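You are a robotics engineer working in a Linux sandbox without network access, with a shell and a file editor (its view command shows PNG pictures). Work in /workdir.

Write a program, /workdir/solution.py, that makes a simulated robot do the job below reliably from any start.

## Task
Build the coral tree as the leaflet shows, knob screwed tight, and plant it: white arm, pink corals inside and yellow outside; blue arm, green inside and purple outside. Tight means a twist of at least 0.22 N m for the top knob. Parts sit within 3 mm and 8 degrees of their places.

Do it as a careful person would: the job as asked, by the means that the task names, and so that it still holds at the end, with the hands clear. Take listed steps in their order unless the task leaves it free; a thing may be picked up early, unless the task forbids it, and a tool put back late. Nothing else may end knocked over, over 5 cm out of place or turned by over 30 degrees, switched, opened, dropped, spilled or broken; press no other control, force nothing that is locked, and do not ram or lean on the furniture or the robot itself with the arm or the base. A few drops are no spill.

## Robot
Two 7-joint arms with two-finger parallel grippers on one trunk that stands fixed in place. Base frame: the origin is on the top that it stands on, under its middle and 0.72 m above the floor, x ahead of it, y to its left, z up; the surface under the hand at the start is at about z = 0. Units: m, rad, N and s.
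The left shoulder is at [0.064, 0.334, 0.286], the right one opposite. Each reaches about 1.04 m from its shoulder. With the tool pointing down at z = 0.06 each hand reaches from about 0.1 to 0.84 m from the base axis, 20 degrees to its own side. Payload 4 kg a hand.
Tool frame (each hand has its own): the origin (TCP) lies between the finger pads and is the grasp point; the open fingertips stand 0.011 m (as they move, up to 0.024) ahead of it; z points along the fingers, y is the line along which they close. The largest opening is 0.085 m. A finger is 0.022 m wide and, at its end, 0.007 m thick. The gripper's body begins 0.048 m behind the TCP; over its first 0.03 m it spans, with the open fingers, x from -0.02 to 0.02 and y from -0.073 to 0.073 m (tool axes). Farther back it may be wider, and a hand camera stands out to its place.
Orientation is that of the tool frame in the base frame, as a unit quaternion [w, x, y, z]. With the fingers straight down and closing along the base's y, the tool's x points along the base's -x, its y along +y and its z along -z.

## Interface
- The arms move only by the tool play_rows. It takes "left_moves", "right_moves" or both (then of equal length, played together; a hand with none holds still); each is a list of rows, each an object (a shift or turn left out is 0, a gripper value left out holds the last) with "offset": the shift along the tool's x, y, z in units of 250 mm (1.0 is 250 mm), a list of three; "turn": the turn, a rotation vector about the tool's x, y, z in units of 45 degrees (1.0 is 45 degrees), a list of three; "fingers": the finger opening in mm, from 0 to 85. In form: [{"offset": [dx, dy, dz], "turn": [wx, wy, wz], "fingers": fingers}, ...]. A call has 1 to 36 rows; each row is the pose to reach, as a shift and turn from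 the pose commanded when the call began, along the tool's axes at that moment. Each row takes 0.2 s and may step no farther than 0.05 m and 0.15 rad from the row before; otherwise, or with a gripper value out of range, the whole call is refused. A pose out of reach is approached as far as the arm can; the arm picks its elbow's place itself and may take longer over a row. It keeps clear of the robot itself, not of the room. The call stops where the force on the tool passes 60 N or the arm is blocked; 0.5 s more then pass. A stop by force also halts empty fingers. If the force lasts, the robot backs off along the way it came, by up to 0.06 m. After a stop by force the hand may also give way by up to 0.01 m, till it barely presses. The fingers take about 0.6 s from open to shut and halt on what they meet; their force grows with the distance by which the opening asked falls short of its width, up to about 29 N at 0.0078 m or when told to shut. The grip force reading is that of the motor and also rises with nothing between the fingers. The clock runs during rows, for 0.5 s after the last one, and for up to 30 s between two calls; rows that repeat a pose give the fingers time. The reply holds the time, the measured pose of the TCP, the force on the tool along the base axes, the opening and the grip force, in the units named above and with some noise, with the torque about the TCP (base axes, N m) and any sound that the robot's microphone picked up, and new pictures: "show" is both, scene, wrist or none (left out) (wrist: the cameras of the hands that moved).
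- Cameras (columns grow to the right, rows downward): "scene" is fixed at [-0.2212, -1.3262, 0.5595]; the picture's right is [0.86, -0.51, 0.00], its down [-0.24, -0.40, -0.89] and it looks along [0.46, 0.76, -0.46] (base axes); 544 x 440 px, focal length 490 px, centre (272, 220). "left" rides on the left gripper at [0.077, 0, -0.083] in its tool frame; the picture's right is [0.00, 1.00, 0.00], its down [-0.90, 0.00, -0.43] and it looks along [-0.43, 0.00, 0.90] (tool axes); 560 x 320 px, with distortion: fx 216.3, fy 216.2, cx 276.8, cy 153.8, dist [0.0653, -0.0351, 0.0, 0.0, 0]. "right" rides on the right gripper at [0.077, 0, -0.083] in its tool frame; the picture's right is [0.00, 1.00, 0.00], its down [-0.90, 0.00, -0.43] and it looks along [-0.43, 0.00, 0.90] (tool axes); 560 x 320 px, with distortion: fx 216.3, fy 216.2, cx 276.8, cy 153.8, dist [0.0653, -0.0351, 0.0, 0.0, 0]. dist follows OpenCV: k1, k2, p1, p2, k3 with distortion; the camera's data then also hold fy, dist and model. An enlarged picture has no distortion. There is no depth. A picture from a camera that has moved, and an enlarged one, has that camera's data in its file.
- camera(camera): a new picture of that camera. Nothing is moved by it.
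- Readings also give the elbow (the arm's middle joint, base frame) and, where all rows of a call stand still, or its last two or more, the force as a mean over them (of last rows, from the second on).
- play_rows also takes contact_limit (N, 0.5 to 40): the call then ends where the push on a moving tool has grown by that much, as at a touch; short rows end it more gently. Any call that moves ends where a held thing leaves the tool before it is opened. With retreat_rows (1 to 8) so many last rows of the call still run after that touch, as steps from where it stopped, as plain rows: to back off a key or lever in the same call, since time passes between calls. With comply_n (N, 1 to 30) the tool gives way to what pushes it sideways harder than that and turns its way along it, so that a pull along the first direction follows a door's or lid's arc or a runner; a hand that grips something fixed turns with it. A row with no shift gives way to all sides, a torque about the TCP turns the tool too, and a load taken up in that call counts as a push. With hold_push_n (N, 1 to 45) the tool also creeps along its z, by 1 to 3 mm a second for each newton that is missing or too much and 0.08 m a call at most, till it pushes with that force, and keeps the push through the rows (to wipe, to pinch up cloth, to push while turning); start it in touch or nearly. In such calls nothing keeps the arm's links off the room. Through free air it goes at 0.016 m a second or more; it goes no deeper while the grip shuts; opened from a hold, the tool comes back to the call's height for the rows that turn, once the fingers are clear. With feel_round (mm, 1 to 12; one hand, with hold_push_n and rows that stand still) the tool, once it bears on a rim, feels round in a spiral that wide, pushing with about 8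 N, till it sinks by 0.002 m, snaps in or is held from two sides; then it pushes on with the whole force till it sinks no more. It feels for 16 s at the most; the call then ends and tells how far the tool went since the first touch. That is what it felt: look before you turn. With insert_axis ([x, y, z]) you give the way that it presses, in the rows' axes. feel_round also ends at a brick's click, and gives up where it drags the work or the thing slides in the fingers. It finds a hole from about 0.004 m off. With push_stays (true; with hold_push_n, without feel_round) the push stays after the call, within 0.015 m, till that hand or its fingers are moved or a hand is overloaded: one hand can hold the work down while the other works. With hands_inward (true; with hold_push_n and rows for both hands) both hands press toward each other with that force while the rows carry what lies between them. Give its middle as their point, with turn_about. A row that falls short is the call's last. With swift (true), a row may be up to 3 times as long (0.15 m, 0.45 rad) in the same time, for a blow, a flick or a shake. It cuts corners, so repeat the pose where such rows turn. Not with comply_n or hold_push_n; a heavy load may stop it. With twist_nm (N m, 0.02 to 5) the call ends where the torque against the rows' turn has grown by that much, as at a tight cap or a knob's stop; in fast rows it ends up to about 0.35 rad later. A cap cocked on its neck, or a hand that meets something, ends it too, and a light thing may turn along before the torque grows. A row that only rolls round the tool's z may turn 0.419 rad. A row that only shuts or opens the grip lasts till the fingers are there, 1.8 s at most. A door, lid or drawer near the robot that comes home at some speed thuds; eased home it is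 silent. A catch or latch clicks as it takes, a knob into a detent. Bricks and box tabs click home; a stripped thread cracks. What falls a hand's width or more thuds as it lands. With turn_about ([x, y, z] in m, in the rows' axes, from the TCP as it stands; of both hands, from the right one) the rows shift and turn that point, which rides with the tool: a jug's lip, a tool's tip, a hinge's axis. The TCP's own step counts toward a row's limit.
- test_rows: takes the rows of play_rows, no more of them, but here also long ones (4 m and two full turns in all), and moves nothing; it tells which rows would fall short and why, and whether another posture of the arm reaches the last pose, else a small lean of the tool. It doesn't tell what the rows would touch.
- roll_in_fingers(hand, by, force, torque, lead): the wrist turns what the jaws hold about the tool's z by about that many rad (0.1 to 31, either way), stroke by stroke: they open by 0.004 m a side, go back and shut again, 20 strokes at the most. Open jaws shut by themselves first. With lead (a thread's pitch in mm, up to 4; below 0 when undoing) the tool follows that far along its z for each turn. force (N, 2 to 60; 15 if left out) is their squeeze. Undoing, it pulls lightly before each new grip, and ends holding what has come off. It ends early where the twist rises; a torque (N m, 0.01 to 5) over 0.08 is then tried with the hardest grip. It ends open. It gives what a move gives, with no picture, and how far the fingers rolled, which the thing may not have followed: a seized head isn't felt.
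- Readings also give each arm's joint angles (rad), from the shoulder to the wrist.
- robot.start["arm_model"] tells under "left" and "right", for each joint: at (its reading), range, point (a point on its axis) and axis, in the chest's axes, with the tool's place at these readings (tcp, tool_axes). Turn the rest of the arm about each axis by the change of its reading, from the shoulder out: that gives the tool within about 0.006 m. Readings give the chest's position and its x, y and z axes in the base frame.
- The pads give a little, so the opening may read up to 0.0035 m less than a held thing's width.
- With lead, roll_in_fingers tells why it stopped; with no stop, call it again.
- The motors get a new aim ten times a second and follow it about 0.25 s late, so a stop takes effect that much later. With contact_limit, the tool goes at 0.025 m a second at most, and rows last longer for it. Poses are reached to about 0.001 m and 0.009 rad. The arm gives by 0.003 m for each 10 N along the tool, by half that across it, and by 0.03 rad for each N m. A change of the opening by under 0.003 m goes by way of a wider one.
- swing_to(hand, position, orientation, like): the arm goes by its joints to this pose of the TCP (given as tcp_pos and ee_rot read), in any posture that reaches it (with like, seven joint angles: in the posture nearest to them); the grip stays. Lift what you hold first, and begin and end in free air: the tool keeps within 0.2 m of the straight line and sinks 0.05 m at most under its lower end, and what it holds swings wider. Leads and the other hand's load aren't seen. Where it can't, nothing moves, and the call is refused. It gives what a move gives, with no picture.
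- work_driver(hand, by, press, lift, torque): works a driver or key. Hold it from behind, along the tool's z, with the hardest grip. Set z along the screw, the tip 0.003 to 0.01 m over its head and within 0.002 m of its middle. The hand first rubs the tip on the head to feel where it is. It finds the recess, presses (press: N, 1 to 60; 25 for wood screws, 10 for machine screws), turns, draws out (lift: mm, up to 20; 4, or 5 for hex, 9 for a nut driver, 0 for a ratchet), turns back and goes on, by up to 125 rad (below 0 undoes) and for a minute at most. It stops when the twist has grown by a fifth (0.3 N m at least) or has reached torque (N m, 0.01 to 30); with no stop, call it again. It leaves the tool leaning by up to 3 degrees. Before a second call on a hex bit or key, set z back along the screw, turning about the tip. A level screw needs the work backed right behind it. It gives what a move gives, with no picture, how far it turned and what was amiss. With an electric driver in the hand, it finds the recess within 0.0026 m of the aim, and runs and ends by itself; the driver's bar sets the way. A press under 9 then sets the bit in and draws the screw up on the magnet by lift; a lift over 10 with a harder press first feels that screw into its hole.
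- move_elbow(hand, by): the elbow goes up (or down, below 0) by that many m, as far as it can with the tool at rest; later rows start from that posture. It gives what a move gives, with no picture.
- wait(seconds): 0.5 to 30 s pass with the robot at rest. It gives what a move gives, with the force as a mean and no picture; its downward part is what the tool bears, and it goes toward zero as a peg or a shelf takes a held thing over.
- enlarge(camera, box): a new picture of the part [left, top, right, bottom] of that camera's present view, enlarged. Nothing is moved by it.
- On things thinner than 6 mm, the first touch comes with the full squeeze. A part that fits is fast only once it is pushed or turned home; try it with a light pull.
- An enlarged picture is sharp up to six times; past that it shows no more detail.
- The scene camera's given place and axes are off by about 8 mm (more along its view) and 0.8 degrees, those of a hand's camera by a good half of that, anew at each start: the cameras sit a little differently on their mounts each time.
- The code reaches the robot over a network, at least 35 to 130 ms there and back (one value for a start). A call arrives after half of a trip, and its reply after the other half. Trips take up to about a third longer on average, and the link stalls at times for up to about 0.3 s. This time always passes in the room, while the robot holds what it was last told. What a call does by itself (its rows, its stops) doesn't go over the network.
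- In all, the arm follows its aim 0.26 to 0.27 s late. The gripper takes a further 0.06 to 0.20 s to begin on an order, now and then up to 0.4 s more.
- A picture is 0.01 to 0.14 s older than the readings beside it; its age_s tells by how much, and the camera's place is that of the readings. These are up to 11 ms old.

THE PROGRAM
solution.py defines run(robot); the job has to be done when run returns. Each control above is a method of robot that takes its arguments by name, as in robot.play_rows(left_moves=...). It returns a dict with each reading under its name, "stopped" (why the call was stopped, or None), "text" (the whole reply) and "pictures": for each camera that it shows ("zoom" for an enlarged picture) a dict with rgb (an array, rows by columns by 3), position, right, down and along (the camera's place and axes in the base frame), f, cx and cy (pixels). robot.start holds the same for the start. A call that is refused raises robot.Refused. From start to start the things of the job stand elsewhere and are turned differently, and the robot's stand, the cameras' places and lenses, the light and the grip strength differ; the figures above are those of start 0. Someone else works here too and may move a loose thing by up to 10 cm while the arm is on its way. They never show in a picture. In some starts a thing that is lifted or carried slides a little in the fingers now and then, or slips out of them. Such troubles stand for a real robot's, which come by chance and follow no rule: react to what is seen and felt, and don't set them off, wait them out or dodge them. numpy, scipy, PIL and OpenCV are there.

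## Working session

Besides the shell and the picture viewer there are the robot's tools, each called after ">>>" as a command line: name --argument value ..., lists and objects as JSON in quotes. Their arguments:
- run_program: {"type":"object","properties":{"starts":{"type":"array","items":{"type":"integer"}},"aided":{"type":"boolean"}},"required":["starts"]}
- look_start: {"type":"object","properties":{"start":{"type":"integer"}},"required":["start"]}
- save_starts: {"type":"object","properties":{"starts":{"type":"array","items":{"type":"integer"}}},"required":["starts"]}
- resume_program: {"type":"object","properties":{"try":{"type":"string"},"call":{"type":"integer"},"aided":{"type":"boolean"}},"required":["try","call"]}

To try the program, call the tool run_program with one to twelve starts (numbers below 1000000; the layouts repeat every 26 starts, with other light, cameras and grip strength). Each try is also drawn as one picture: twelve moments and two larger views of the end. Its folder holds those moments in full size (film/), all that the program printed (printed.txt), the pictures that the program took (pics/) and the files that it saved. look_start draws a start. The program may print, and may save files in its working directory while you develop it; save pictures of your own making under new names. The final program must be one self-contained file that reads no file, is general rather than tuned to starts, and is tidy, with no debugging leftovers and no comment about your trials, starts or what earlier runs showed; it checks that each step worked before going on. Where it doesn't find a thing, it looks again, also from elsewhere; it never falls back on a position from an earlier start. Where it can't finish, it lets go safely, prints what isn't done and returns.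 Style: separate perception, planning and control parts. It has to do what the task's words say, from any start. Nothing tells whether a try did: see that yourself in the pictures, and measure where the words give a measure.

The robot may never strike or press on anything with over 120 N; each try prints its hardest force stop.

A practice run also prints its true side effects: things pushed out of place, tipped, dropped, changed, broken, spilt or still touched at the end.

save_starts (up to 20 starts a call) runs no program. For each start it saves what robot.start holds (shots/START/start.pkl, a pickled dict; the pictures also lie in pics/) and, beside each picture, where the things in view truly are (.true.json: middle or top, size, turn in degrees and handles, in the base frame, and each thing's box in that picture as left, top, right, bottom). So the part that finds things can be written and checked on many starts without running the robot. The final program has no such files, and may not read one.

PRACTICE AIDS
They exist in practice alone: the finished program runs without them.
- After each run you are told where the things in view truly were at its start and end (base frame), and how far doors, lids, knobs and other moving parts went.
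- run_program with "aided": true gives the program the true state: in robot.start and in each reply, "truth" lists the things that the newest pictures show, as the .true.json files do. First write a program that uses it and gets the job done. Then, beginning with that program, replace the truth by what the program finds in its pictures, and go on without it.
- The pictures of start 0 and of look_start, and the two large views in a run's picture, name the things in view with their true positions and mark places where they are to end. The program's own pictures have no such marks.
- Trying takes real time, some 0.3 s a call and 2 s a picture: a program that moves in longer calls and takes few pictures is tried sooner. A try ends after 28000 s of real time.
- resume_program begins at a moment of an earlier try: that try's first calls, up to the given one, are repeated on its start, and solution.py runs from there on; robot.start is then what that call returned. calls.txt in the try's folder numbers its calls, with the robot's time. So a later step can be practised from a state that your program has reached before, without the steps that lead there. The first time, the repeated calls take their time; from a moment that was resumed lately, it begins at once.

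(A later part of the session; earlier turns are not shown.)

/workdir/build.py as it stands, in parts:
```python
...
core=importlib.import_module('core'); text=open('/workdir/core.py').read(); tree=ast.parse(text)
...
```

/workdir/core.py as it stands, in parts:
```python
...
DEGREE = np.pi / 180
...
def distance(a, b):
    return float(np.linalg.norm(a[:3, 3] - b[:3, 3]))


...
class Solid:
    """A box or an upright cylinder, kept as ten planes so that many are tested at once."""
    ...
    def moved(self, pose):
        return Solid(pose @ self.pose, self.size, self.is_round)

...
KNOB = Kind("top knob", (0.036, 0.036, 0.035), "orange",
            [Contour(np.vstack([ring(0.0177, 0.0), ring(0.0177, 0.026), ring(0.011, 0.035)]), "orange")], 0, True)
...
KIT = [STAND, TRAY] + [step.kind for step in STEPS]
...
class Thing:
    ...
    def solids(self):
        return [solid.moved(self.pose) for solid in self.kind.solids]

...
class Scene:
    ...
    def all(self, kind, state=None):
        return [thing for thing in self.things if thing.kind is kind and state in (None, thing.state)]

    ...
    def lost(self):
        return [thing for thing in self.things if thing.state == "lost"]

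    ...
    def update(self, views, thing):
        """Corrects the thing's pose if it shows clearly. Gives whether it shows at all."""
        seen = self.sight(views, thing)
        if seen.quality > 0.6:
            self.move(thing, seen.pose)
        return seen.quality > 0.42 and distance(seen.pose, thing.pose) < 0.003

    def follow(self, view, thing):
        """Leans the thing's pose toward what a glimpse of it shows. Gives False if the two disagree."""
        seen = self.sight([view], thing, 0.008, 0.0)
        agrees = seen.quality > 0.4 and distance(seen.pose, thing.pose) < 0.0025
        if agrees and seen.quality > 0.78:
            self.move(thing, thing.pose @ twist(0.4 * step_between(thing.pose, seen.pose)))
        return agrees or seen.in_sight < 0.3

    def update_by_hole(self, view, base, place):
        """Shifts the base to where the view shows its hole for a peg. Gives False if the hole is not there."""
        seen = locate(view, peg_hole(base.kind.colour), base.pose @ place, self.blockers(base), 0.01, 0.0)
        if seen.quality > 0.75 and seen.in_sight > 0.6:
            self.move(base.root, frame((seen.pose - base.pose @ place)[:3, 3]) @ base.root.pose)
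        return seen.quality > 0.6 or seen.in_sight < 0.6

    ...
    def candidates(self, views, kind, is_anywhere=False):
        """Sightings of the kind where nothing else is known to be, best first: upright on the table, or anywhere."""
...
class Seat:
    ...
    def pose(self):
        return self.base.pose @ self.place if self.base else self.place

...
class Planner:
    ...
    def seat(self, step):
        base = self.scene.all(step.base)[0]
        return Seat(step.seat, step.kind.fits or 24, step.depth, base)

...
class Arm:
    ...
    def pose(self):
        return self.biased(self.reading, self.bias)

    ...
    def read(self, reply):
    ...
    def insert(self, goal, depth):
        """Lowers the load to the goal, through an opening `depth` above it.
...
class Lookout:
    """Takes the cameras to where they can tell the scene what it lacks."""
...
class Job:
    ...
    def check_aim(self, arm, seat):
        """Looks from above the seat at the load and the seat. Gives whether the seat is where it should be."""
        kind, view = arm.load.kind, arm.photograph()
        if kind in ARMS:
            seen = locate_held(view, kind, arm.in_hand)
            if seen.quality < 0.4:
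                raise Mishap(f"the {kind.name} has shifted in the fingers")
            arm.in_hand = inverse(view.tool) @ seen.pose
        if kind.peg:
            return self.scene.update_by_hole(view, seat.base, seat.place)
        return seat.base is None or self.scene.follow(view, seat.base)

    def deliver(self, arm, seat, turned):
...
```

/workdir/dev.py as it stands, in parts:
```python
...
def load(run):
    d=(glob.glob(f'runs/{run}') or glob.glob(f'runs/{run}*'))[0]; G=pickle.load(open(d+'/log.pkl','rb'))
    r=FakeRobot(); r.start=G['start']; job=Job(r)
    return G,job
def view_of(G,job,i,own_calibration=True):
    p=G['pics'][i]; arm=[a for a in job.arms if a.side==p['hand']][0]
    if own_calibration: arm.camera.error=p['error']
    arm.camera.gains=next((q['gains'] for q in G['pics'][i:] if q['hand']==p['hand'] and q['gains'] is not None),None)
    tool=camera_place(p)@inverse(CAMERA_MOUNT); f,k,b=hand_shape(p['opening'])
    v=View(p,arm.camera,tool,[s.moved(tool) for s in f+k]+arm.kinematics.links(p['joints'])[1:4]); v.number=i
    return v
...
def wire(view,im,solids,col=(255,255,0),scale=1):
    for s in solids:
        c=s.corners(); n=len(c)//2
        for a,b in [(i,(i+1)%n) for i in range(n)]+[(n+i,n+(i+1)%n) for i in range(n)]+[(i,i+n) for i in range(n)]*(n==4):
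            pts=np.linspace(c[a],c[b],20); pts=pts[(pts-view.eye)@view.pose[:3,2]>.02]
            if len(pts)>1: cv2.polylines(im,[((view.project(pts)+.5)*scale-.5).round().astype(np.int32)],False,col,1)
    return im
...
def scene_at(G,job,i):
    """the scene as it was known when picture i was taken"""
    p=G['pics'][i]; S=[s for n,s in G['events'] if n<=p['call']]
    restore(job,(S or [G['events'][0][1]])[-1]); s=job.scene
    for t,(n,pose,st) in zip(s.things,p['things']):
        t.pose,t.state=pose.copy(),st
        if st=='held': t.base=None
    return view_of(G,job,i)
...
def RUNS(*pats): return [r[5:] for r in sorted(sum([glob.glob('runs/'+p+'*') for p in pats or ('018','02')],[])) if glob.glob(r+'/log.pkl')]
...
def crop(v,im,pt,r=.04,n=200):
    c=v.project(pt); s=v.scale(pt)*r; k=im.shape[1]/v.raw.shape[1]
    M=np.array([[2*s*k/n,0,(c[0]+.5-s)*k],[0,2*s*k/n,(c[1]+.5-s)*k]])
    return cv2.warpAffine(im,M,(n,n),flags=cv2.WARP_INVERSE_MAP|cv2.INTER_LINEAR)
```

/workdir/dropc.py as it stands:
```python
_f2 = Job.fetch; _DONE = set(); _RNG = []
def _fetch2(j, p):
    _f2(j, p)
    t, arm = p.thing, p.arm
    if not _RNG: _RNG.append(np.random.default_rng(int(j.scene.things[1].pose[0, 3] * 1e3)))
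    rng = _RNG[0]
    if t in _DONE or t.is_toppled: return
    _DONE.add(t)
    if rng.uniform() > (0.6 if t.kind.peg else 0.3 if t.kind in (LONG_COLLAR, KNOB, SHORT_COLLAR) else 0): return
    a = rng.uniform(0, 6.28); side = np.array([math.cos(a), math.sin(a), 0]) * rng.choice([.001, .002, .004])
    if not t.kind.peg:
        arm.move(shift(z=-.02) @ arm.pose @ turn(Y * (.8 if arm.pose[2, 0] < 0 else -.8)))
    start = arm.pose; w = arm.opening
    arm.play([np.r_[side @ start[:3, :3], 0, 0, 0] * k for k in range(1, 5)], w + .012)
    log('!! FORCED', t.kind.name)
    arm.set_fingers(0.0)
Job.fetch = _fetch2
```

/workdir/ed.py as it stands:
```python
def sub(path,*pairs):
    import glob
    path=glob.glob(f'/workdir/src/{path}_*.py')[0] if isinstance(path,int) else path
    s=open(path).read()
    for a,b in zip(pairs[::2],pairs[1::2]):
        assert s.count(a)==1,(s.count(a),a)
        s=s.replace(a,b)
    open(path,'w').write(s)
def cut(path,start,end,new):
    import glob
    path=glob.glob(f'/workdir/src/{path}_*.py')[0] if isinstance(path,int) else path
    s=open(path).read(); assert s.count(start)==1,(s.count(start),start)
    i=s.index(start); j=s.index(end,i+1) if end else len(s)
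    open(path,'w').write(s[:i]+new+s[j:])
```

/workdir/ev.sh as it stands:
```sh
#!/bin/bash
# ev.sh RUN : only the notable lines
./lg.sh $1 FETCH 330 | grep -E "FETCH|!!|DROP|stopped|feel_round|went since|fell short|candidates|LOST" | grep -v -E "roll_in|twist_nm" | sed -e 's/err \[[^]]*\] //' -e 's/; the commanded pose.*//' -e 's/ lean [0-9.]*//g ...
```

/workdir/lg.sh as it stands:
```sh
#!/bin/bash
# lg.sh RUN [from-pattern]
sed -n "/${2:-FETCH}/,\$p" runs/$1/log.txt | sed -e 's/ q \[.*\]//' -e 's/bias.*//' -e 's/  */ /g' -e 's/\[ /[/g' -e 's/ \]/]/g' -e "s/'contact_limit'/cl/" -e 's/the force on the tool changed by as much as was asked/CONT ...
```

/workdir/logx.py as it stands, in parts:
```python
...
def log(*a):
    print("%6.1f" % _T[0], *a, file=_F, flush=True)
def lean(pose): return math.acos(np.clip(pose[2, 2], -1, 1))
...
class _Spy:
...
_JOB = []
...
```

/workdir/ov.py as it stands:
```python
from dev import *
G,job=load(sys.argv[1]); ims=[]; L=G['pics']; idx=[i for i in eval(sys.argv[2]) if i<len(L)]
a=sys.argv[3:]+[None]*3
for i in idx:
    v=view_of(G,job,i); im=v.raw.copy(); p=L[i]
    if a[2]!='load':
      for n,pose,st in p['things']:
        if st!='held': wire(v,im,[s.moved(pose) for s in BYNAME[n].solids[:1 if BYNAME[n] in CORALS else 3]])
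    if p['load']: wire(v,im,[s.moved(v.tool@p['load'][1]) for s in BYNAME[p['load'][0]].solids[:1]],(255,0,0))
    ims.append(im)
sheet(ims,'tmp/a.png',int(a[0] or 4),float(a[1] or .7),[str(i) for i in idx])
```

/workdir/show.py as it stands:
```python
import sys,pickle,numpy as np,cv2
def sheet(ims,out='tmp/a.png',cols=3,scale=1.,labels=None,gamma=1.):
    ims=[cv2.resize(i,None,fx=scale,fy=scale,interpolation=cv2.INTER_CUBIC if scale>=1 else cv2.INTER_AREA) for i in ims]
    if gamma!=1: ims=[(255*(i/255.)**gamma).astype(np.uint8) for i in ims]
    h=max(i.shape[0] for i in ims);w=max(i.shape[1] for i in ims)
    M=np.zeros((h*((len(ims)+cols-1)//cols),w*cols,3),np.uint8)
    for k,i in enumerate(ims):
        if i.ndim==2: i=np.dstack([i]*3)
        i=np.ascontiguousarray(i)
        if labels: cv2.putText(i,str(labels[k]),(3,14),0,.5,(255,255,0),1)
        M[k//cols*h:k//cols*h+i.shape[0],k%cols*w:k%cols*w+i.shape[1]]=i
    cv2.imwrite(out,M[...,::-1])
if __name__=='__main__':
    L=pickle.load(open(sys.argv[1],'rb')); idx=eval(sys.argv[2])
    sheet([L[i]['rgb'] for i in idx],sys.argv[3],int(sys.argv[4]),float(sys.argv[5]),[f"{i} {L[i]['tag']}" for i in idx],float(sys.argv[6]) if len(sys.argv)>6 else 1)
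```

>>> run_program --starts '[0,3]' --aided true

```text
start 0: the program ran to its end; ended at 1126 s after 411 calls; force stops 0; side effects: coral pink1 is still touched; picture: runs/024_start0/film.png
truly, at the start (base frame, m): ballast weight middle [0.162, -0.366, 0.008], turned -104.0 degrees; ballast weight middle [0.395, -0.311, 0.008], turned -84.0 degrees; long collar middle [0.105, -0.747, 0.025], turned -65.0 degrees; white arm middle [0.248, -0.917, 0.006], turned -6.0 degrees; long collar middle [0.161, -0.674, 0.025], turned -97.0 degrees; blue arm middle [0.273, -0.825, 0.006], turned 1.0 degrees; short collar middle [0.298, -0.75, 0.013], turned -85.0 degrees; number tag middle [0.337, -0.678, 0.004], turned -88.0 degrees; pink coral middle [0.186, -0.188, 0.033], turned -103.0 degrees; pink coral middle [0.304, -0.158, 0.033], turned -53.0 degrees; yellow coral middle [0.356, -0.171, 0.041], turned -103.0 degrees; yellow coral middle [0.238, -0.2, 0.041], turned -53.0 degrees; green coral middle [0.199, -0.133, 0.029], turned -103.0 degrees; green coral middle [0.291, -0.213, 0.029], turned -53.0 degrees; purple coral middle [0.251, -0.146, 0.037], turned -103.0 degrees; purple coral middle [0.343, -0.225, 0.037], turned -53.0 degrees
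truly, at the end (base frame, m): ballast weight middle [0.291, -0.447, 0.02], turned -90.0 degrees; ballast weight middle [0.291, -0.592, 0.02], turned 90.0 degrees; long collar middle [0.291, -0.519, 0.037], turned 0.0 degrees; white arm middle [0.291, -0.52, 0.068], turned 90.0 degrees; blue arm middle [0.291, -0.519, 0.13], turned 180.0 degrees; short collar middle [0.291, -0.519, 0.148], turned -90.0 degrees; number tag middle [0.291, -0.52, 0.165], turned -91.0 degrees; pink coral middle [0.291, -0.439, 0.083], turned 172.0 degrees; pink coral middle [0.187, -0.808, 0.075], turned 121.0 degrees; yellow coral middle [0.357, -0.171, 0.041], turned -103.0 degrees; yellow coral middle [0.239, -0.201, 0.041], turned -53.0 degrees; green coral middle [0.199, -0.134, 0.029], turned -103.0 degrees; green coral middle [0.188, -0.188, 0.029], turned -58.0 degrees; purple coral middle [0.251, -0.145, 0.037], turned -104.0 degrees; purple coral middle [0.345, -0.225, 0.037], turned -53.0 degrees; top knob middle [0.291, -0.52, 0.186], turned -124.0 degrees
Trying again, as the long collar has slipped out of the fingers.
Trying again, as the pink coral has slipped out of the fingers.
Trying again, as the pink coral has slipped out of the fingers.
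lf.carry_out(step)
    ~~~~~~~~~~~~~~^^^^^^
  File "solution.py", line 2141, in carry_out
    self.attempt(step)
    ~~~~~~~~~~~~^^^^^^
  File "solution.py", line 2127, in attempt
    self.deliver(plan.arm, plan.seat, plan.turned)
    ~~~~~~~~~~~~^^^^^^^^^^^^^^^^^^^^^^^^^^^^^^^^^^
  File "solution.py", line 2198, in g
    r = f(self, *a, **k)
  File "solution.py", line 2079, in deliver
    if self.check_aim(arm, seat) or is_last:
       ~~~~~~~~~~~~~~^^^^^^^^^^^
  File "solution.py", line 2067, in check_aim
    return self.scene.update_by_hole(view, seat.base, seat.place)
           ~~~~~~~~~~~~~~~~~~~~~~~~~^^^^^^^^^^^^^^^^^^^^^^^^^^^^^
  File "solution.py", line 1024, in update_by_hole
    seen = locate(view, peg_hole(base.kind.colour), base.pose @ place, self.blockers(base), 0.01, 0.0)
                                 ^^^^^^^^^
AttributeError: 'NoneType' object has no attribute 'kind'

sim 1126 s, real 1197 s, 410 calls, 75 pictures

start 3: the program ran to its end; ended at 1128 s after 476 calls; force stops 0; side effects: none; picture: runs/024_start3/film.png
truly, at the start (base frame, m): ballast weight middle [0.108, 0.061, 0.008], turned -117.0 degrees; ballast weight middle [0.415, 0.061, 0.008], turned -117.0 degrees; long collar middle [0.146, -0.329, 0.025], turned -69.0 degrees; white arm middle [0.312, -0.529, 0.006], turned 11.0 degrees; long collar middle [0.131, -0.197, 0.025], turned -87.0 degrees; blue arm middle [0.321, -0.422, 0.006], turned 0.0 degrees; short collar middle [0.341, -0.318, 0.013], turned -67.0 degrees; number tag middle [0.403, -0.213, 0.004], turned -81.0 degrees; pink coral middle [0.287, 0.199, 0.033], turned -103.0 degrees; pink coral middle [0.405, 0.229, 0.033], turned -53.0 degrees; yellow coral middle [0.457, 0.216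, 0.041], turned -103.0 degrees; yellow coral middle [0.339, 0.186, 0.041], turned -53.0 degrees; green coral middle [0.299, 0.254, 0.029], turned -103.0 degrees; green coral middle [0.392, 0.174, 0.029], turned -53.0 degrees; purple coral middle [0.352, 0.241, 0.037], turned -103.0 degrees; purple coral middle [0.445, 0.162, 0.037], turned -53.0 degrees
truly, at the end (base frame, m): ballast weight middle [0.29, -0.048, 0.02], turned -90.0 degrees; ballast weight middle [0.29, -0.192, 0.02], turned -90.0 degrees; long collar middle [0.29, -0.12, 0.037], turned -90.0 degrees; white arm middle [0.29, -0.119, 0.068], turned 90.0 degrees; long collar middle [0.29, -0.12, 0.099], turned -90.0 degrees; blue arm middle [0.29, -0.12, 0.13], turned 0.0 degrees; short collar middle [0.29, -0.12, 0.148], turned 0.0 degrees; number tag middle [0.29, -0.12, 0.165], turned -91.0 degrees; pink coral middle [0.29, -0.199, 0.083], turned -17.0 degrees; pink coral middle [0.291, -0.039, 0.083], turned 30.0 degrees; yellow coral middle [0.29, -0.25, 0.091], turned -135.0 degrees; yellow coral middle [0.29, 0.011, 0.091], turned -162.0 degrees; green coral middle [0.231, -0.119, 0.141], turned -93.0 degrees; green coral middle [0.35, -0.121, 0.141], turned 179.0 degrees; purple coral middle [0.18, -0.12, 0.148], turned -105.0 degrees; purple coral middle [0.4, -0.122, 0.148], turned -15.0 degrees
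Trying again, as the long collar has slipped out of the fingers.
Trying again, as the yellow coral has slipped out of the fingers.
Trying again, as the green coral has slipped out of the fingers.
Trying again, as the purple coral has slipped out of the fingers.
The coral tree is built, tight and planted.
sim 1128 s, real 1109 s, 476 calls, 80 pictures
```

```bash
cd /workdir; for s in 0 3; do echo == $s; ./ev.sh 024_start$s 170 | grep -v "!! fetch\|!! play\|DROP\|0.0s" | sed -n '/FORCED/,$p'; done
```

```text
== 0
 284.5 !! FORCED long collar
 285.7 LOST long collar
 291.0 candidates long collar 3.4s [(0.82, '[207.4 -679.7 15.] yaw 175.4 '), (0.24, '[414.1 -1027.9 15.] yaw 89.6 ')]
 314.2 candidates long collar 9.5s [(0.8, '[157.4 -675.7 15.] yaw -4.8 '), (0.47, '[199. -844. 27.] yaw 0.5 '), (0.35, '[164.1 -844.5 27.] yaw 0.7 '), (0.31, '[218.4 -777
 314.2 FETCH long collar right tilt 90 off -11 gap 11 from [157.4 -675.7 15.] yaw -4.8 to [76.5 -681.1 15.] yaw -19.8
 351.2 LOST long collar
 354.8 candidates long collar 3.6s [(0.83, '[123.9 -698.4 15.] yaw 160.2 '), (0.3, '[275. -676.6 89.] yaw 90.2 '), (0.26, '[277. -553.8 89.] yaw -88.6 '), (0.22, '[277.7 
 380.0 candidates long collar 5.5s [(0.76, '[123.3 -698.3 15.] yaw 160.3 ')]
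 380.0 FETCH long collar right tilt 48 off -12 gap 11 from [123.3 -698.3 15.] yaw 160.3 to [290.4 -519.8 74.] yaw 90.1
 401.7 !! refused: it found no way there; nothing moved
 430.7 FETCH blue arm right tilt 12 off -33 gap 11 from [272.9 -824.3 0.] yaw 0.7 to [290.4 -519.8 124.] yaw -179.9
 472.7 FETCH short collar right tilt -0 off -0 gap 11 from [298.3 -750. 0.] yaw 5.4 to [290.4 -519.7 136.] yaw 0.1
 506.7 FETCH number tag right tilt -12 off -1 gap 11 from [337.1 -677.1 0.] yaw 92.1 to [290.4 -519.7 161.] yaw 90.0
 535.2 FETCH top knob right tilt -22 off 1 gap 11 from [231.1 -300.8 0.] yaw -13.1 to [460. -229.6 0.] yaw 30.0
 568.1 FETCH top knob right tilt -0 off -0 gap 11 from [460. -229.6 0.] yaw 30.0 to [290.8 -519.8 174.] yaw -30.0
 770.7 text: ['fingers rolled: 8.744', 'strokes: 5', 'stopped: the twist at the wrist rose to the torque asked for']
 813.9 FETCH pink coral right tilt -12 off -2 gap 11 from [304. -157.5 22.] yaw 166.7 to [291.5 -439.6 74.] yaw -120.0
 833.1 !! FORCED pink coral
 834.3 LOST pink coral
 839.4 candidates pink coral 1.1s [(0.99, '[281.5 -148.5 36.2] yaw 50.0 ')]
 864.1 candidates pink coral 3.4s [(0.9, '[281.4 -148.8 36.2] yaw 46.2 ')]
 864.1 FETCH pink coral right tilt -22 off -3 gap 11 from [186. -187.2 22.] yaw 166.7 to [291.5 -439.6 74.] yaw -120.0
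 888.7 !! FORCED pink coral
 889.8 LOST pink coral
 903.1 candidates pink coral 1.2s [(0.75, '[171.4 -185.5 34.5] yaw -10.3 ')]
 922.1 candidates pink coral 3.3s [(0.59, '[185.3 -188.4 38.] yaw 0.0')]
 922.1 FETCH pink coral left tilt -22 off 3 gap 11 from [186. -187.2 22.] yaw 166.7 to [291.5 -439.6 74.] yaw 105.0
1007.9 FETCH green coral left tilt -0 off 0 gap 11 from [291.1 -212. 22.] yaw 166.7 to [186. -187.2 22.] yaw 166.7
1063.8 FETCH pink coral right tilt -23 off -15 gap 11 from [281.4 -148.8 36.2] yaw 46.2 to [200.3 -813.6 14.2] yaw -88.8
1125.7 !! deliver AttributeError("'NoneType' object has no attribute 'kind'")
1125.7 !! build AttributeError("'NoneType' object has no attribute 'kind'")
== 3
 149.9 !! FORCED long collar
 151.1 LOST long collar
 161.9 candidates long collar 2.6s [(0.85, '[164.9 -321.4 0.] yaw 20.4'), (0.39, '[208.4 -540.3 27.] yaw -169.8 '), (0.29, '[173.6 -539.3 12.] yaw 11.0'), (0.29, '[47. -6
 187.8 candidates long collar 6.3s [(0.89, '[165. -321.1 0.] yaw 21.3'), (0.42, '[270.6 -452.6 15.] yaw -179.7 '), (0.42, '[288.6 -391.3 15.] yaw 90.1 '), (0.33, '[164.8 
 187.8 FETCH long collar right tilt -48 off 12 gap 11 from [165. -321.1 0.] yaw 21.3 to [289.6 -120. 12.] yaw 0.1
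 238.6 FETCH white arm right tilt -22 off 50 gap 11 from [311.4 -528.6 0.] yaw 10.5 to [289.6 -120. 62.] yaw 90.1
 279.1 FETCH long collar right tilt -30 off 0 gap 11 from [131.2 -197.1 0.] yaw 3.0 to [360. -514.6 0.] yaw -15.0
 312.1 FETCH long collar right tilt -48 off 12 gap 11 from [360. -514.6 0.] yaw -15.0 to [289.6 -120.1 74.] yaw 0.1
 347.9 FETCH blue arm right tilt -12 off 33 gap 11 from [320.6 -421.5 0.] yaw 0.4 to [289.6 -120.1 124.] yaw 0.1
 381.4 FETCH short collar right tilt -12 off -0 gap 11 from [340.8 -317.8 0.] yaw 22.5 to [289.7 -120. 136.] yaw 90.1
 413.0 FETCH number tag right tilt -0 off 0 gap 11 from [402.5 -212.8 0.] yaw 8.1 to [289.9 -120.1 161.] yaw 0.0
 443.1 FETCH top knob right tilt -0 off -0 gap 11 from [221.2 31.7 0.] yaw 9.0 to [289.9 -120.1 174.] yaw -15.0
 655.4 text: ['fingers rolled: 11.432', 'strokes: 6', 'stopped: the twist at the wrist rose to the torque asked for']
 692.1 FETCH pink coral right tilt -22 off 2 gap 11 from [284.6 200.7 22.] yaw 166.9 to [289.5 -200.3 74.] yaw -105.2
 737.9 FETCH pink coral right tilt -12 off -2 gap 11 from [402.5 230.7 22.] yaw 166.9 to [290.7 -39.6 74.] yaw -105.2
 770.2 FETCH yellow coral right tilt -0 off -0 gap 11 from [455.1 218.5 22.] yaw 166.9 to [289.5 -249.2 74.] yaw 29.8
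 786.5 !! FORCED yellow coral
 787.8 LOST yellow coral
 795.2 candidates yellow coral 1.1s [(0.59, '[452.4 217.7 38.] yaw 0.0'), (0.42, '[273.1 396.7 16.] yaw 0.0')]
 809.4 candidates yellow coral 2.8s [(0.59, '[455.2 217.5 38.] yaw 0.0')]
 809.4 FETCH yellow coral right tilt -0 off -0 gap 11 from [455.1 218.5 22.] yaw 166.9 to [289.5 -249.2 74.] yaw 134.8
 841.8 FETCH yellow coral right tilt -12 off 2 gap 11 from [337.2 188.4 22.] yaw 166.9 to [290.7 10.3 74.] yaw 59.8
 884.2 FETCH green coral right tilt -0 off 0 gap 11 from [389.8 176.2 22.] yaw 166.9 to [229.9 -118.9 136.] yaw 179.5
 901.0 !! FORCED green coral
 902.2 LOST green coral
 907.7 candidates green coral 1.3s [(0.75, '[384.2 171.4 32.4] yaw 34.3 ')]
 927.0 candidates green coral 3.1s [(0.59, '[388.4 174.7 38.] yaw 0.0')]
 927.0 FETCH green coral right tilt -0 off -0 gap 11 from [297.3 255.2 22.] yaw 166.9 to [229.9 -118.9 136.] yaw 179.5
 952.7 play 4 {cl: 8} #390 r [230.8 -119.3 177.8] yaw -0.6 F [-0.1 -0.2 0.2] M [0. 0.03 0.01] op 28.0 stopped in row 4 (right hand): CONTACT
 958.0 text: ['the right tool went since the first touch: [-0.002, -0.0001, -0.0179]']
 958.0 play 2 {'feel_round': 4} #391 r [228.7 -119.2 160.] yaw -0.5 F [-0.3 0. -0.2] M [0.01 -0.01 -0.01] op 28.0 stopped in row 2 (right hand): it sank and bears again, 
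 974.0 FETCH green coral right tilt -12 off 2 gap 11 from [389.8 176.2 22.] yaw 166.9 to [350. -120.3 136.] yaw 44.5
1005.2 FETCH purple coral right tilt -0 off -0 gap 11 from [442.3 163.9 22.] yaw 166.9 to [180.3 -119.2 136.] yaw 164.5
1019.7 !! FORCED purple coral
1020.9 LOST purple coral
1026.1 candidates purple coral 1.1s [(0.79, '[435.8 172.8 32.9] yaw -53.1 ')]
1045.9 candidates purple coral 3.8s [(0.59, '[443.6 164.8 38.] yaw 0.0')]
1045.9 FETCH purple coral right tilt -0 off 0 gap 11 from [349.9 243. 22.] yaw 166.9 to [180.3 -119.2 136.] yaw 164.5
1076.3 FETCH purple coral right tilt -0 off 0 gap 11 from [442.3 163.9 22.] yaw 166.9 to [400. -121.7 136.] yaw -150.5
```

```bash
cd /workdir && cat > tmp/e5.py <<'EOF'
import sys; sys.path.insert(0,'/workdir')
from ed import *
sub(7,'''        if kind.peg:
            return self.scene.update_by_hole(view, seat.base, seat.place)
        return seat.base is None or self.scene.follow(view, seat.base)
''','''        if seat.base is None:
            return True
        return self.scene.update_by_hole(view, seat.base, seat.place) if kind.peg else self.scene.follow(view, seat.base)
''')
EOF
python tmp/e5.py; python build.py logx.py; cat > t38.py <<'EOF'
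from dev import *
import core
ims=[];lab=[]
ref=core.refine; Q=[]
def r2(*a,**k):
    s=ref(*a,**k); Q.append(s); return s
core.refine=r2
def case(G,job,run,i):
    w=scene_at(G,job,i-1); vs=[view_of(G,job,j) for j in (i,i+1)]; sc=job.scene
    if not sc.lost() or not sc.lost()[0].kind.peg: return
    t=sc.lost()[0]; Q.clear()
    r=sc.candidates(vs,t.kind,True)[:1]
    if not r: return
    b=max((s for s in Q if distance(s.pose,r[0].pose)<.03),key=lambda s:s.quality)
    for v in vs[:1]:
        im=v.raw.copy(); wire(v,im,[x.moved(b.pose) for x in t.kind.solids[::2]]) if b.quality>.45 else 0
        ims.append(crop(v,im,r[0].pose[:3,3],.045,190)); lab.append('%s %d %.2f %.0f'%(run[2]+run[9:],i,b.quality,lean(b.pose)/DEGREE))
for run in RUNS(*sys.argv[1:]):
    G,job=load(run); L=G['pics']
    for i in (range(36,65,4) if '022' in run else [i for i in range(1,len(L)-1) if 'hunt/inspect' in L[i]['tag'] and 'hunt/inspect' not in L[i-1]['tag']]): case(G,job,run,i)
sheet(ims,'tmp/a.png',8,1,lab)
EOF
python t38.py 022 024
```

```text
Traceback (most recent call last):
  File "/workdir/t38.py", line 20, in <module>
    for i in (range(36,65,4) if '022' in run else [i for i in range(1,len(L)-1) if 'hunt/inspect' in L[i]['tag'] and 'hunt/inspect' not in L[i-1]['tag']]): case(G,job,run,i)
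                                                                                                                                                            ~~~~^^^^^^^^^^^^^
  File "/workdir/t38.py", line 14, in case
    b=max((s for s in Q if distance(s.pose,r[0].pose)<.03),key=lambda s:s.quality)
ValueError: max() iterable argument is empty
```

View /workdir/tmp/a.png

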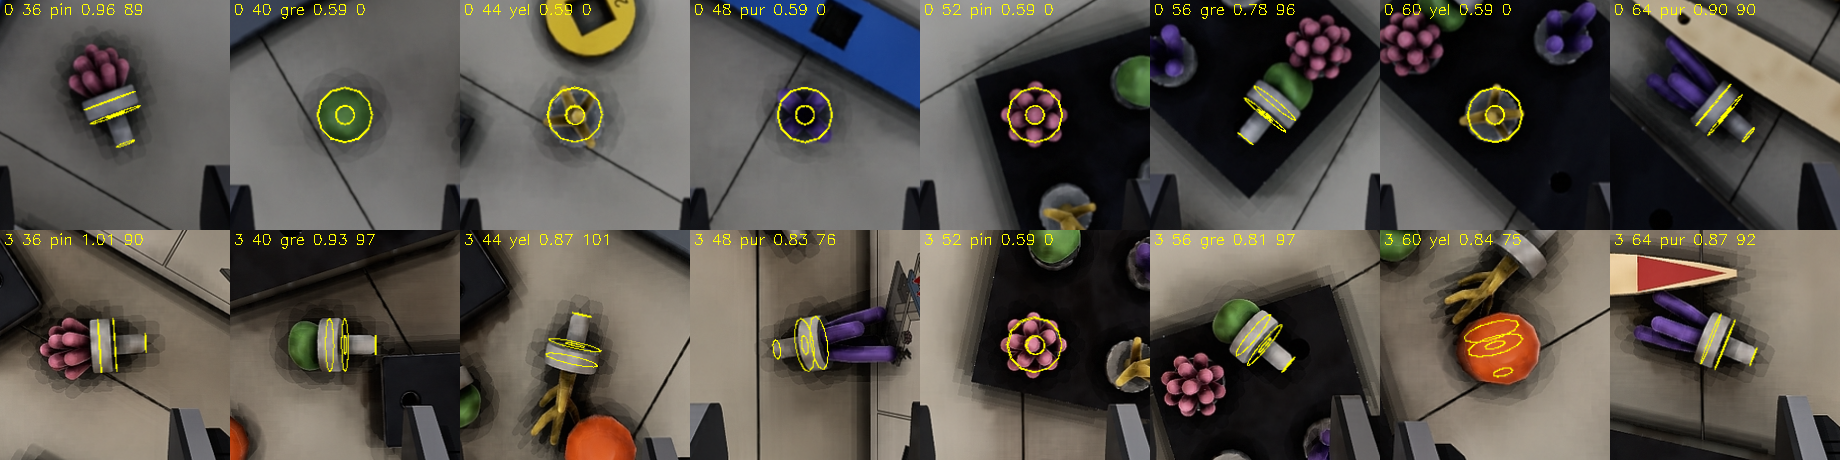

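```bash
cd /workdir && sed -i 's/r\[0\].pose)<.03)/r[0].pose)<.05)/' t38.py && python t38.py 022 024
```

```text
(no output)
```

View /workdir/tmp/a.png

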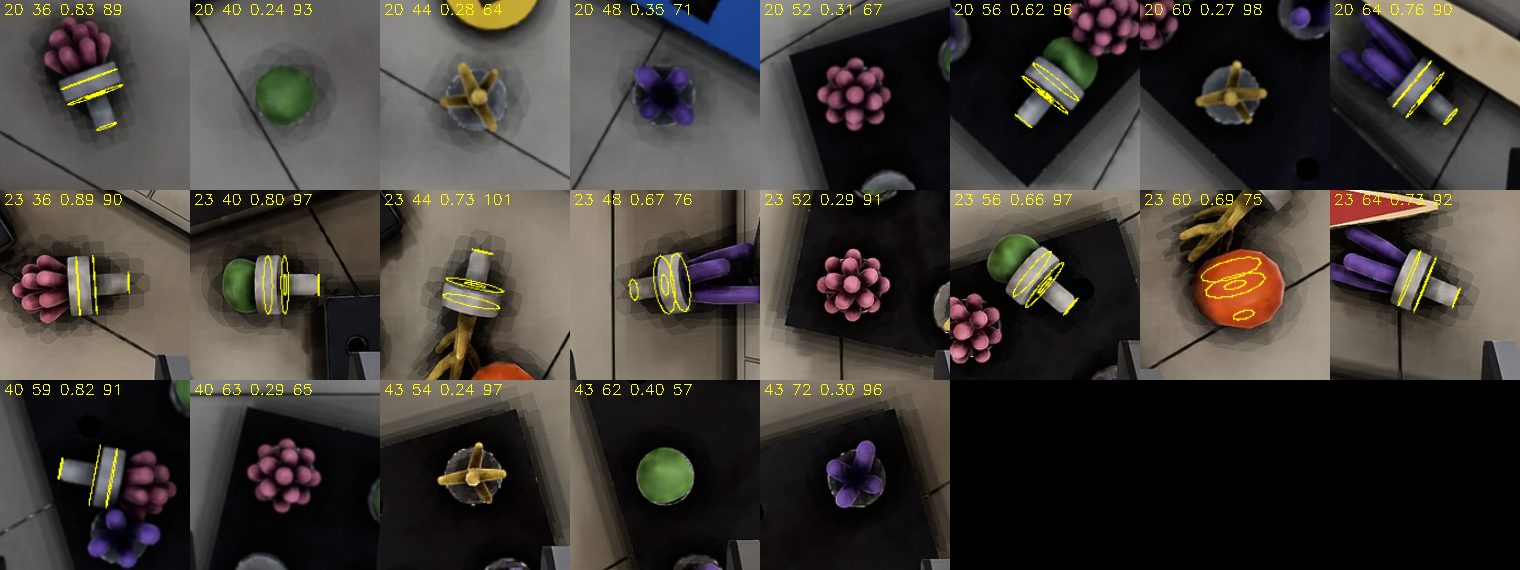

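```bash
cd /workdir && python -c "
from ed import *
sub(3,'if seen.quality > 0.45 else upright','if seen.quality > 0.5 else upright')" && cat > mkres.py <<'EOF'
"""mkres.py RUN EVENT_PATTERN SEED -> resx.py (state embedded); prints the call to resume at"""
import pickle,sys,base64,zlib
run,pat,seed=sys.argv[1:4]
G=pickle.load(open(f'runs/{run}/log.pkl','rb')); F=[l for l in open(f'runs/{run}/log.txt') if 'FETCH' in l]
k=next(i for i,l in enumerate(F) if pat in l); n,S=G['events'][k]
st=dict(G['start']); st['pictures']={s:{**p,'rgb':p['rgb']*0} for s,p in st['pictures'].items()}
blob=base64.b64encode(zlib.compress(pickle.dumps((st,S))))
open('resx.py','w').write(f'''
import base64 as _b, zlib as _z
_ST, _S = _pk.loads(_z.decompress(_b.b64decode({blob!r})))
_SEED = {seed}
_ga = _Spy.__getattr__
def _ga2(s, n):
    return {{**_ST, **{{k: v for k, v in s._r.start.items() if k.startswith(("left_", "right_"))}}}} if n == "start" else _ga(s, n)
_Spy.__getattr__ = _ga2
def _survey(self):
    s, S, B = self.scene, _S, {{k.name: k for k in KIT}}
    s.things = [Thing(B[n], p.copy(), None, st) for n, p, b, st in S["things"]]
    for t, (n, p, b, st) in zip(s.things, S["things"]): t.base = None if b is None else s.things[b]
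    s.span = S["span"]; s.leaflet = [Solid(*x) for x in S["leaflet"]]; s.unknown = [Solid(*x) for x in S["unknown"]]
    for a, (c, parked, bias, aim) in zip(self.arms, S["arms"]):
        a.camera.__dict__.update(c); a.is_parked, a.bias, a.aim = parked, bias, aim
        a.read(a.robot.wait(seconds=0.5))
    _JOB[0].is_tight = bool(s.all(KNOB, "fitted"))
    if "_RNG" in globals(): _RNG.append(np.random.default_rng(_SEED))
Lookout.survey = _survey
''')
print(F[k][:100],'call',n)
EOF
python mkres.py 024_start0 "1063.8 FETCH" 1; grep -n " 106[0-9]\.\| 105[0-9]\." runs/024_start0/calls.txt | cut -c1-150; head -3 runs/024_start0/calls.txt | cut -c1-150; sed -i 's/rng.choice(\[.001, .002, .004\])/rng.choice([.003, .005, .008])/' dropc.py; python build.py logx.py dropc.py resx.py
```

```text
1063.8 FETCH pink coral right tilt -23 off -15 gap 11 cost 13.19 (pick 0.51) from [ 281.4 -148.8   3 call 397
386:386 1050.0 s play_rows
387:387 1051.1 s play_rows
388:388 1052.5 s swing_to
389:389 1053.9 s play_rows
390:390 1053.9 s enlarge
391:391 1054.9 s play_rows
392:392 1056.9 s play_rows
393:393 1058.3 s play_rows
394:394 1060.0 s play_rows
395:395 1061.0 s play_rows
396:396 1062.4 s play_rows
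397:397 1063.8 s play_rows
1 1.6 s play_rows
2 2.6 s play_rows
3 10.6 s swing_to
```

>>> resume_program --try "024_start0" --call 397 --aided true

```text
start 0: the program ran to its end; ended at 2194 s after 380 calls; force stops 2, the hardest at 85 N; side effects: none; picture: runs/025_start0/film.png
truly, at the start (base frame, m): ballast weight middle [0.162, -0.366, 0.008], turned -104.0 degrees; ballast weight middle [0.395, -0.311, 0.008], turned -84.0 degrees; long collar middle [0.105, -0.747, 0.025], turned -65.0 degrees; white arm middle [0.248, -0.917, 0.006], turned -6.0 degrees; long collar middle [0.161, -0.674, 0.025], turned -97.0 degrees; blue arm middle [0.273, -0.825, 0.006], turned 1.0 degrees; short collar middle [0.298, -0.75, 0.013], turned -85.0 degrees; number tag middle [0.337, -0.678, 0.004], turned -88.0 degrees; pink coral middle [0.186, -0.188, 0.033], turned -103.0 degrees; pink coral middle [0.304, -0.158, 0.033], turned -53.0 degrees; yellow coral middle [0.356, -0.171, 0.041], turned -103.0 degrees; yellow coral middle [0.238, -0.2, 0.041], turned -53.0 degrees; green coral middle [0.199, -0.133, 0.029], turned -103.0 degrees; green coral middle [0.291, -0.213, 0.029], turned -53.0 degrees; purple coral middle [0.251, -0.146, 0.037], turned -103.0 degrees; purple coral middle [0.343, -0.225, 0.037], turned -53.0 degrees
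truly, at the end (base frame, m): ballast weight middle [0.238, -0.619, 0.02], turned -88.0 degrees; ballast weight middle [0.245, -0.763, 0.02], turned 93.0 degrees; long collar middle [0.241, -0.691, 0.037], turned 2.0 degrees; white arm middle [0.242, -0.691, 0.068], turned 92.0 degrees; long collar middle [0.241, -0.692, 0.099], turned -178.0 degrees; blue arm middle [0.241, -0.691, 0.13], turned -178.0 degrees; short collar middle [0.241, -0.691, 0.148], turned -88.0 degrees; number tag middle [0.241, -0.691, 0.165], turned -89.0 degrees; pink coral middle [0.239, -0.611, 0.083], turned -161.0 degrees; pink coral middle [0.245, -0.771, 0.083], turned -142.0 degrees; yellow coral middle [0.237, -0.562, 0.091], turned -102.0 degrees; yellow coral middle [0.247, -0.821, 0.09], turned -174.0 degrees; green coral middle [0.301, -0.69, 0.141], turned 167.0 degrees; green coral middle [0.102, -0.848, 0.015], turned 75.0 degrees; purple coral middle [0.251, -0.147, 0.037], turned -104.0 degrees; purple coral middle [0.343, -0.226, 0.037], turned -54.0 degrees
Trying again, as the pink coral is not where it was.
Trying again, as the pink coral has slipped out of the fingers.
Trying again, as the fingers did not close on the pink coral.
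Trying again, as the pink coral is not where it was.
Trying again, as the hand met something on its way to the pink coral.
Trying again, as the pink coral is not where it was.
Trying again, as the pink coral is not where it was.
Trying again, as the hand met something on its way to the pink coral.
Trying again, as the fingers did not close on the pink coral.
Trying again, as the hand met something on its way to the pink coral.
Trying again, as the yellow coral has slipped out of the fingers.
Trying again, as the green coral has slipped out of the fingers.
Trying again, as stopped in row 7 (right hand): the force on the tool passed its limit at 85 N (the readings are from after the stop); the commanded pose is now the measured one.
Trying again, as the hand met something on its way to the green coral.
Trying again, as the hand met something on its way to the green coral.
Trying again, as the hand met something on its way to the green coral.
Trying again, as the hand met something on its way to the green coral.
Giving up, as the hand met something on its way to the green coral.
Not done: green coral, purple coral, purple coral.
sim 2194 s, real 1171 s, 380 calls, 82 pictures
```

```bash
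cd /workdir && ./lg.sh 025_start0 FETCH 175 | sed 's/ M \[[^]]*\]//' | head -90
```

```text
1064.7 FETCH pink coral right tilt -23 off -15 gap 11 cost 13.19 (pick 0.51) from [281.4 -148.8 36.2] yaw 46.2 lean 91.5 to [200.3 -813.6 14.2] yaw -88.8 lean 91.5
1095.9 play 1 #3 r [178.1 -583.5 449.8] yaw -64.8 lean 179.8 err [-0.1 0.4 -0.2] F [0.8 -0.1 -0.3] op 78.9 
1097.6 play 5 #4 l [187.1 -186.2 288.9] yaw 166.6 lean 179.8 err [-0. 1. 1.] F [-1. 0.6 1.1] op 39.0 
1105.3 swing #5 l [178.4 583.5 449.8] yaw 65.0 lean 179.8 err [0.2 -0.2 -0.2] F [-0.1 -0.7 0.2] op 39.0 
1109.8 swing #6 r [282.2 -161. 131.1] yaw -15.1 lean 155.1 err [-0.2 0.2 -0.] F [0. 0.4 0.1] op 78.9 
1109.8 pic 0 _fetch2/_fetch/fetch 
1109.8 lacks pink coral True (array([[0., 0., 0., 0.]]), array([0.2]))
1109.8 !! fetch Mishap('the pink coral is not where it was')
1119.3 swing #8 r [309. -168.8 192.5] yaw 150.0 lean 155.0 err [0. 0.4 -0.2] F [-0.3 -0.2 -0.5] op 78.9 
1119.3 pic 1 eview/inspect/glance/look_at 
1133.8 swing #10 r [248.5 -134.3 192.7] yaw -30.1 lean 155.2 err [-0.1 0.1 0.] F [-0.5 0.6 -0.5] op 78.9 
1133.8 pic 2 eview/inspect/glance/look_at 
1133.8 seen tray sight2 q 0.62 sight 0.83 col 0.97 d [-2.98 -0.53 0.] tool [2.09 -1.95 0.98] rot [0.12 -0. -0.26]
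1133.8 lacks yellow coral False (array([[0. , 0. , 0.45, 0.]]), array([1.51]))
1133.8 lacks purple coral False (array([[0. , 0. , 0. , 0.92]]), array([1.31]))
1133.8 lacks pink coral True (array([[0., 0., 0., 0.]]), array([1.97]))
1133.8 LOST pink coral
1133.8 lacks green coral False (array([[0., 1., 0., 0.]]), array([1.26]))
1133.8 lacks purple coral False (array([[0. , 0. , 0. , 0.76]]), array([1.92]))
1133.8 lacks yellow coral False (array([[0. , 0. , 0.5, 0.]]), array([1.65]))
1133.8 lacks green coral False (array([[0., 1., 0., 0.]]), array([1.45]))
1133.8 reviewed [('stand', '[292.6 -518. 0.] yaw 89.9'), ('blue arm', '[292.6 -518. 124.] yaw 180.0'), ('white arm', '[292.6 -518. 62.] yaw -90.0'), ('tray', '[269.6 -178.4 0.
1133.8 candidates pink coral 0.0s []
1135.4 play 4 #12 r [248.2 -134.9 272.3] yaw -30.1 lean 155.2 err [0.1 -1. -0.5] F [-0.2 -1.6 -0.1] op 78.9 
1136.8 swing #13 r [248.8 -134.1 343.1] yaw -30.1 lean 155.2 err [0.2 0.3 0.6] F [0.5 0.5 -0.5] op 78.9 
1136.8 pic 3 unt/<genexpr>/glance/look_at 
1136.8 candidates pink coral 1.0s [(0.78, '[300.2 -146.9 32.8] yaw -65.2 ')]
1139.4 swing #15 r [271.9 -132.5 276.] yaw -30.1 lean 154.6 err [0.4 0.2 -0.1] F [-0.3 0. 0.2] op 78.9 
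1140.6 play 3 #16 r [270.9 -133.7 195.1] yaw -30.1 lean 155.1 err [-0.6 -1. -1.] F [0.7 0.8 0.1] op 78.9 
1140.6 pic 4 hunt/inspect/glance/look_at 
1142.1 play 3 #18 r [268.9 -134.5 275.8] yaw -30.1 lean 155.3 err [-1.9 -0.6 0.2] F [-0.5 0.3 -0.1] op 78.9 
1155.4 swing #19 r [332.3 -167.9 276.4] yaw 149.9 lean 155.1 err [0.4 -0.4 0.3] F [0. -0.3 -0.1] op 78.9 
1156.6 play 3 #20 r [330.7 -168. 196.1] yaw 150.1 lean 155.0 err [-1.1 -0.5 -0.1] F [0. -0.4 0.] op 78.9 
1156.6 pic 5 hunt/inspect/glance/look_at 
1156.6 candidates pink coral 3.1s [(0.59, '[304.4 -157.9 38.] yaw 0.0')]
1156.6 FETCH pink coral right tilt -0 off 0 gap 11 cost 0.99 (pick 0.06) from [302.2 -157.2 22.] yaw 167.0 lean 0.0 to [292.7 -598. 74.] yaw -60.0 lean 0.0
1161.0 play 1 #22 r [331. -167.7 196.1] yaw 150.0 lean 154.9 err [-1.1 -0.6 0.1] F [0. 1.5 0.4] op 50.2 
1163.5 swing #23 r [301.9 -156.9 127.4] yaw 166.9 lean 179.9 err [-0.3 0.3 -0.2] F [-0.5 0.4 -0.7] op 50.2 
1163.5 pic 6 _fetch2/_fetch/fetch 
1163.5 lacks pink coral False (array([[1., 0., 0., 0.]]), array([0.57]))
1164.6 play 2 #25 r [302.1 -157.1 127.7] yaw 166.8 lean 179.9 err [-0.1 0.1 0.1] F [0. 0.5 0.] op 50.2 
1168.6 play 17 {cl: 5} #26 r [302.5 -157. 47.] yaw 166.8 lean 179.9 err [0.3 0.2 -0.6] F [-1.4 0.3 0.4] op 50.2 
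1170.4 play 1 #27 r [302.9 -157.7 48.] yaw 166.8 lean 179.9 err [0.7 -0.5 0.4] F [-0.3 1.3 2.8] op 28.0 
1171.8 play 4 #28 r [302. -157.9 67.7] yaw 166.8 lean 179.9 err [-0.2 -0.7 0.1] F [0. -0.1 -0.6] op 28.0 
1172.9 play 3 #29 r [303.2 -157.3 128.] yaw 166.8 lean 179.8 err [1. -0.1 0.4] F [0.4 0.4 0.1] op 28.0 
1174.3 play 4 #30 r [314.5 -161.1 127.7] yaw 166.8 lean 179.9 err [0.9 -0.2 0.1] F [1.1 0.4 -0.3] op 40.4 
1174.3 !! FORCED pink coral
1175.5 LOST pink coral
1176.7 play 1 #32 r [314.4 -161.1 127.6] yaw 166.8 lean 179.9 err [0.8 -0.2 -0.] F [0.1 -0.2 0.3] op 40.0 
1176.7 DROP #32 r [314.4 -161.1 127.6] yaw 166.8 lean 179.9 err [0.8 -0.2 -0.] F [0.1 -0.2 0.3] op 40.0 None
1176.7 !! play Mishap('the pink coral has slipped out of the fingers')
1176.7 candidates pink coral 0.0s []
1178.4 play 5 #33 r [314.7 -162.2 287.7] yaw 166.8 lean 179.8 err [0.3 -1.1 0.1] F [-0.5 0.2 -0.4] op 40.0 
1180.5 swing #34 r [344.3 -178.1 342.4] yaw 150.3 lean 154.9 err [0.4 0.2 -0.1] F [0.8 -0.2 0.1] op 40.0 
1180.5 pic 7 unt/<genexpr>/glance/look_at 
1180.5 candidates pink coral 1.1s [(0.9, '[238. -71.2 15.5] yaw 112.1 l')]
1183.6 swing #36 r [269.6 -92.1 255.8] yaw 150.2 lean 155.0 err [-0.1 0.2 -0.4] F [1. -0.3 0.1] op 40.0 
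1184.8 play 3 #37 r [270.2 -93.9 176.1] yaw 150.1 lean 154.9 err [0.5 -1.6 -0.1] F [0.6 0.3 0.2] op 40.0 
1184.8 pic 8 hunt/inspect/glance/look_at 
1186.1 play 3 #39 r [270.1 -93.9 255.7] yaw 150.4 lean 155.1 err [-0.1 -0.1 -0.3] F [-0.3 -0.2 0.8] op 40.0 
1198.2 swing #40 r [222.3 -83.3 267.5] yaw -29.8 lean 175.1 err [0.3 -0.4 0.4] F [-0.3 -0.4 0.7] op 40.0 
1199.3 play 3 #41 r [223. -82.3 186.6] yaw -29.8 lean 175.1 err [1. 0.6 -0.5] F [-0.2 -0.5 -0.3] op 40.0 
1199.3 pic 9 hunt/inspect/glance/look_at 
1199.3 candidates pink coral 3.5s [(0.59, '[247.1 -92.8 16.] yaw 0.0')]
1199.3 FETCH pink coral right tilt -0 off -0 gap 11 cost 0.97 (pick 0.06) from [247.1 -92.8 16.] yaw 0.0 lean 0.0 to [292.7 -598. 74.] yaw -15.0 lean 0.0
1204.2 play 1 #43 r [222.4 -81.9 187.5] yaw -29.9 lean 175.2 err [1. 1. -0.] F [-0.1 -1. 0.3] op 50.1 
1208.0 swing #44 r [247. -93.1 121.4] yaw -105.2 lean 179.8 err [-0.1 -0.3 -0.2] F [0.1 -0.5 0.4] op 50.1 
1208.0 pic 10 _fetch2/_fetch/fetch 
1208.0 lacks pink coral False (array([[0.69, 0. , 0. , 0.]]), array([0.57]))
1209.0 play 2 #46 r [247.5 -92.7 121.2] yaw -105.0 lean 179.8 err [0.3 0.2 -0.4] F [-0.5 -0.4 0.4] op 50.1 
1213.0 play 17 {cl: 5} #47 r [247.3 -93.2 41.9] yaw -105.0 lean 179.8 err [0.1 -0.3 0.3] F [-0.2 0.5 0.] op 50.1 
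1214.5 play 1 #48 r [247.4 -92.6 47.3] yaw -105.0 lean 179.8 err [0.2 0.3 5.7] F [-2.5 -1. 14.6] op 0.0 
1216.5 play 1 #49 r [247.4 -92.6 47.8] yaw -105.0 lean 179.8 err [0. 0. 0.] F [-0.5 0. 0.7] op 49.3 the arm fell short
1218.1 play 5 #50 r [245.7 -92.8 115.6] yaw -105.0 lean 179.8 err [0. 0. 0.] F [-0.3 -0.1 0.5] op 49.3 the arm fell short
1218.1 !! fetch Mishap('the fingers did not close on the pink coral')
1220.8 swing #51 r [229.4 -62.5 196.5] yaw -59.9 lean 155.3 err [-0.3 0.2 0.] F [-0.5 -0.4 0.3] op 49.3 
1220.8 pic 11 eview/inspect/glance/look_at 
1235.1 swing #53 r [264.7 -122.6 196.4] yaw 119.7 lean 154.9 err [0.1 0.4 -0.] F [0.3 -0.1 -0.6] op 49.3 
1235.1 pic 12 eview/inspect/glance/look_at 
1235.1 seen tray sight1 q 0.89 sight 0.72 col 1.00 d [0.31 -1.93 0.] tool [1.65 0.7 0.76] rot [0.05 -0. -0.12]
1235.1 lacks yellow coral False (array([[0. , 0. , 0.55, 0.]]), array([0.47]))
1235.1 lacks purple coral False (array([[0., 0., 0., 0.]]), array([0.]))
1235.1 lacks pink coral False (array([[0.22, 0. , 0. , 0.]]), array([2.]))
1235.1 lacks green coral False (array([[0., 1., 0., 0.]]), array([0.57]))
1235.1 lacks purple coral False (array([[0. , 0. , 0. , 0.85]]), array([1.75]))
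1235.1 lacks yellow coral False (array([[0. , 0. , 0.51, 0.]]), array([0.59]))
1235.1 lacks green coral False (array([[0., 1., 0., 0.]]), array([1.64]))
1235.1 reviewed [('stand', '[292.6 -518. 0.] yaw 89.9'), ('blue arm', '[292.6 -518. 124.] yaw 180.0'), ('white arm', '[292.6 -518. 62.] yaw -90.0'), ('tray', '[269.9 -180.3 0.
1235.1 FETCH pink coral right tilt -12 off 2 gap 11 cost 1.59 (pick 0.99) from [247.1 -92.8 16.] yaw 0.0 lean 0.0 to [292.7 -598. 74.] yaw -120.0 lean 0.0
1236.5 play 1 #55 r [265. -123.1 196.4] yaw 119.7 lean 154.8 err [0.1 0.4 -0.] F [0. 0.3 -0.2] op 49.3 
```

```bash
cd /workdir && python ov.py 025_start0 "range(0,24)" 4 .7
```

```text
Traceback (most recent call last):
  File "/workdir/ov.py", line 2, in <module>
    G,job=load(sys.argv[1]); ims=[]; L=G['pics']; idx=[i for i in eval(sys.argv[2]) if i<len(L)]
          ~~~~^^^^^^^^^^^^^
  File "/workdir/dev.py", line 26, in load
    r=FakeRobot(); r.start=G['start']; job=Job(r)
                                           ~~~^^^
  File "/workdir/core.py", line 2019, in __init__
    self.arms = [Arm(robot, side) for side in ("right", "left")]
                 ~~~^^^^^^^^^^^^^
  File "/workdir/core.py", line 1677, in __init__
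    self.camera, self.lens = Camera(), start["pictures"][side]
                                       ~~~~~~~~~~~~~~~~~^^^^^^
KeyError: 'right'
```

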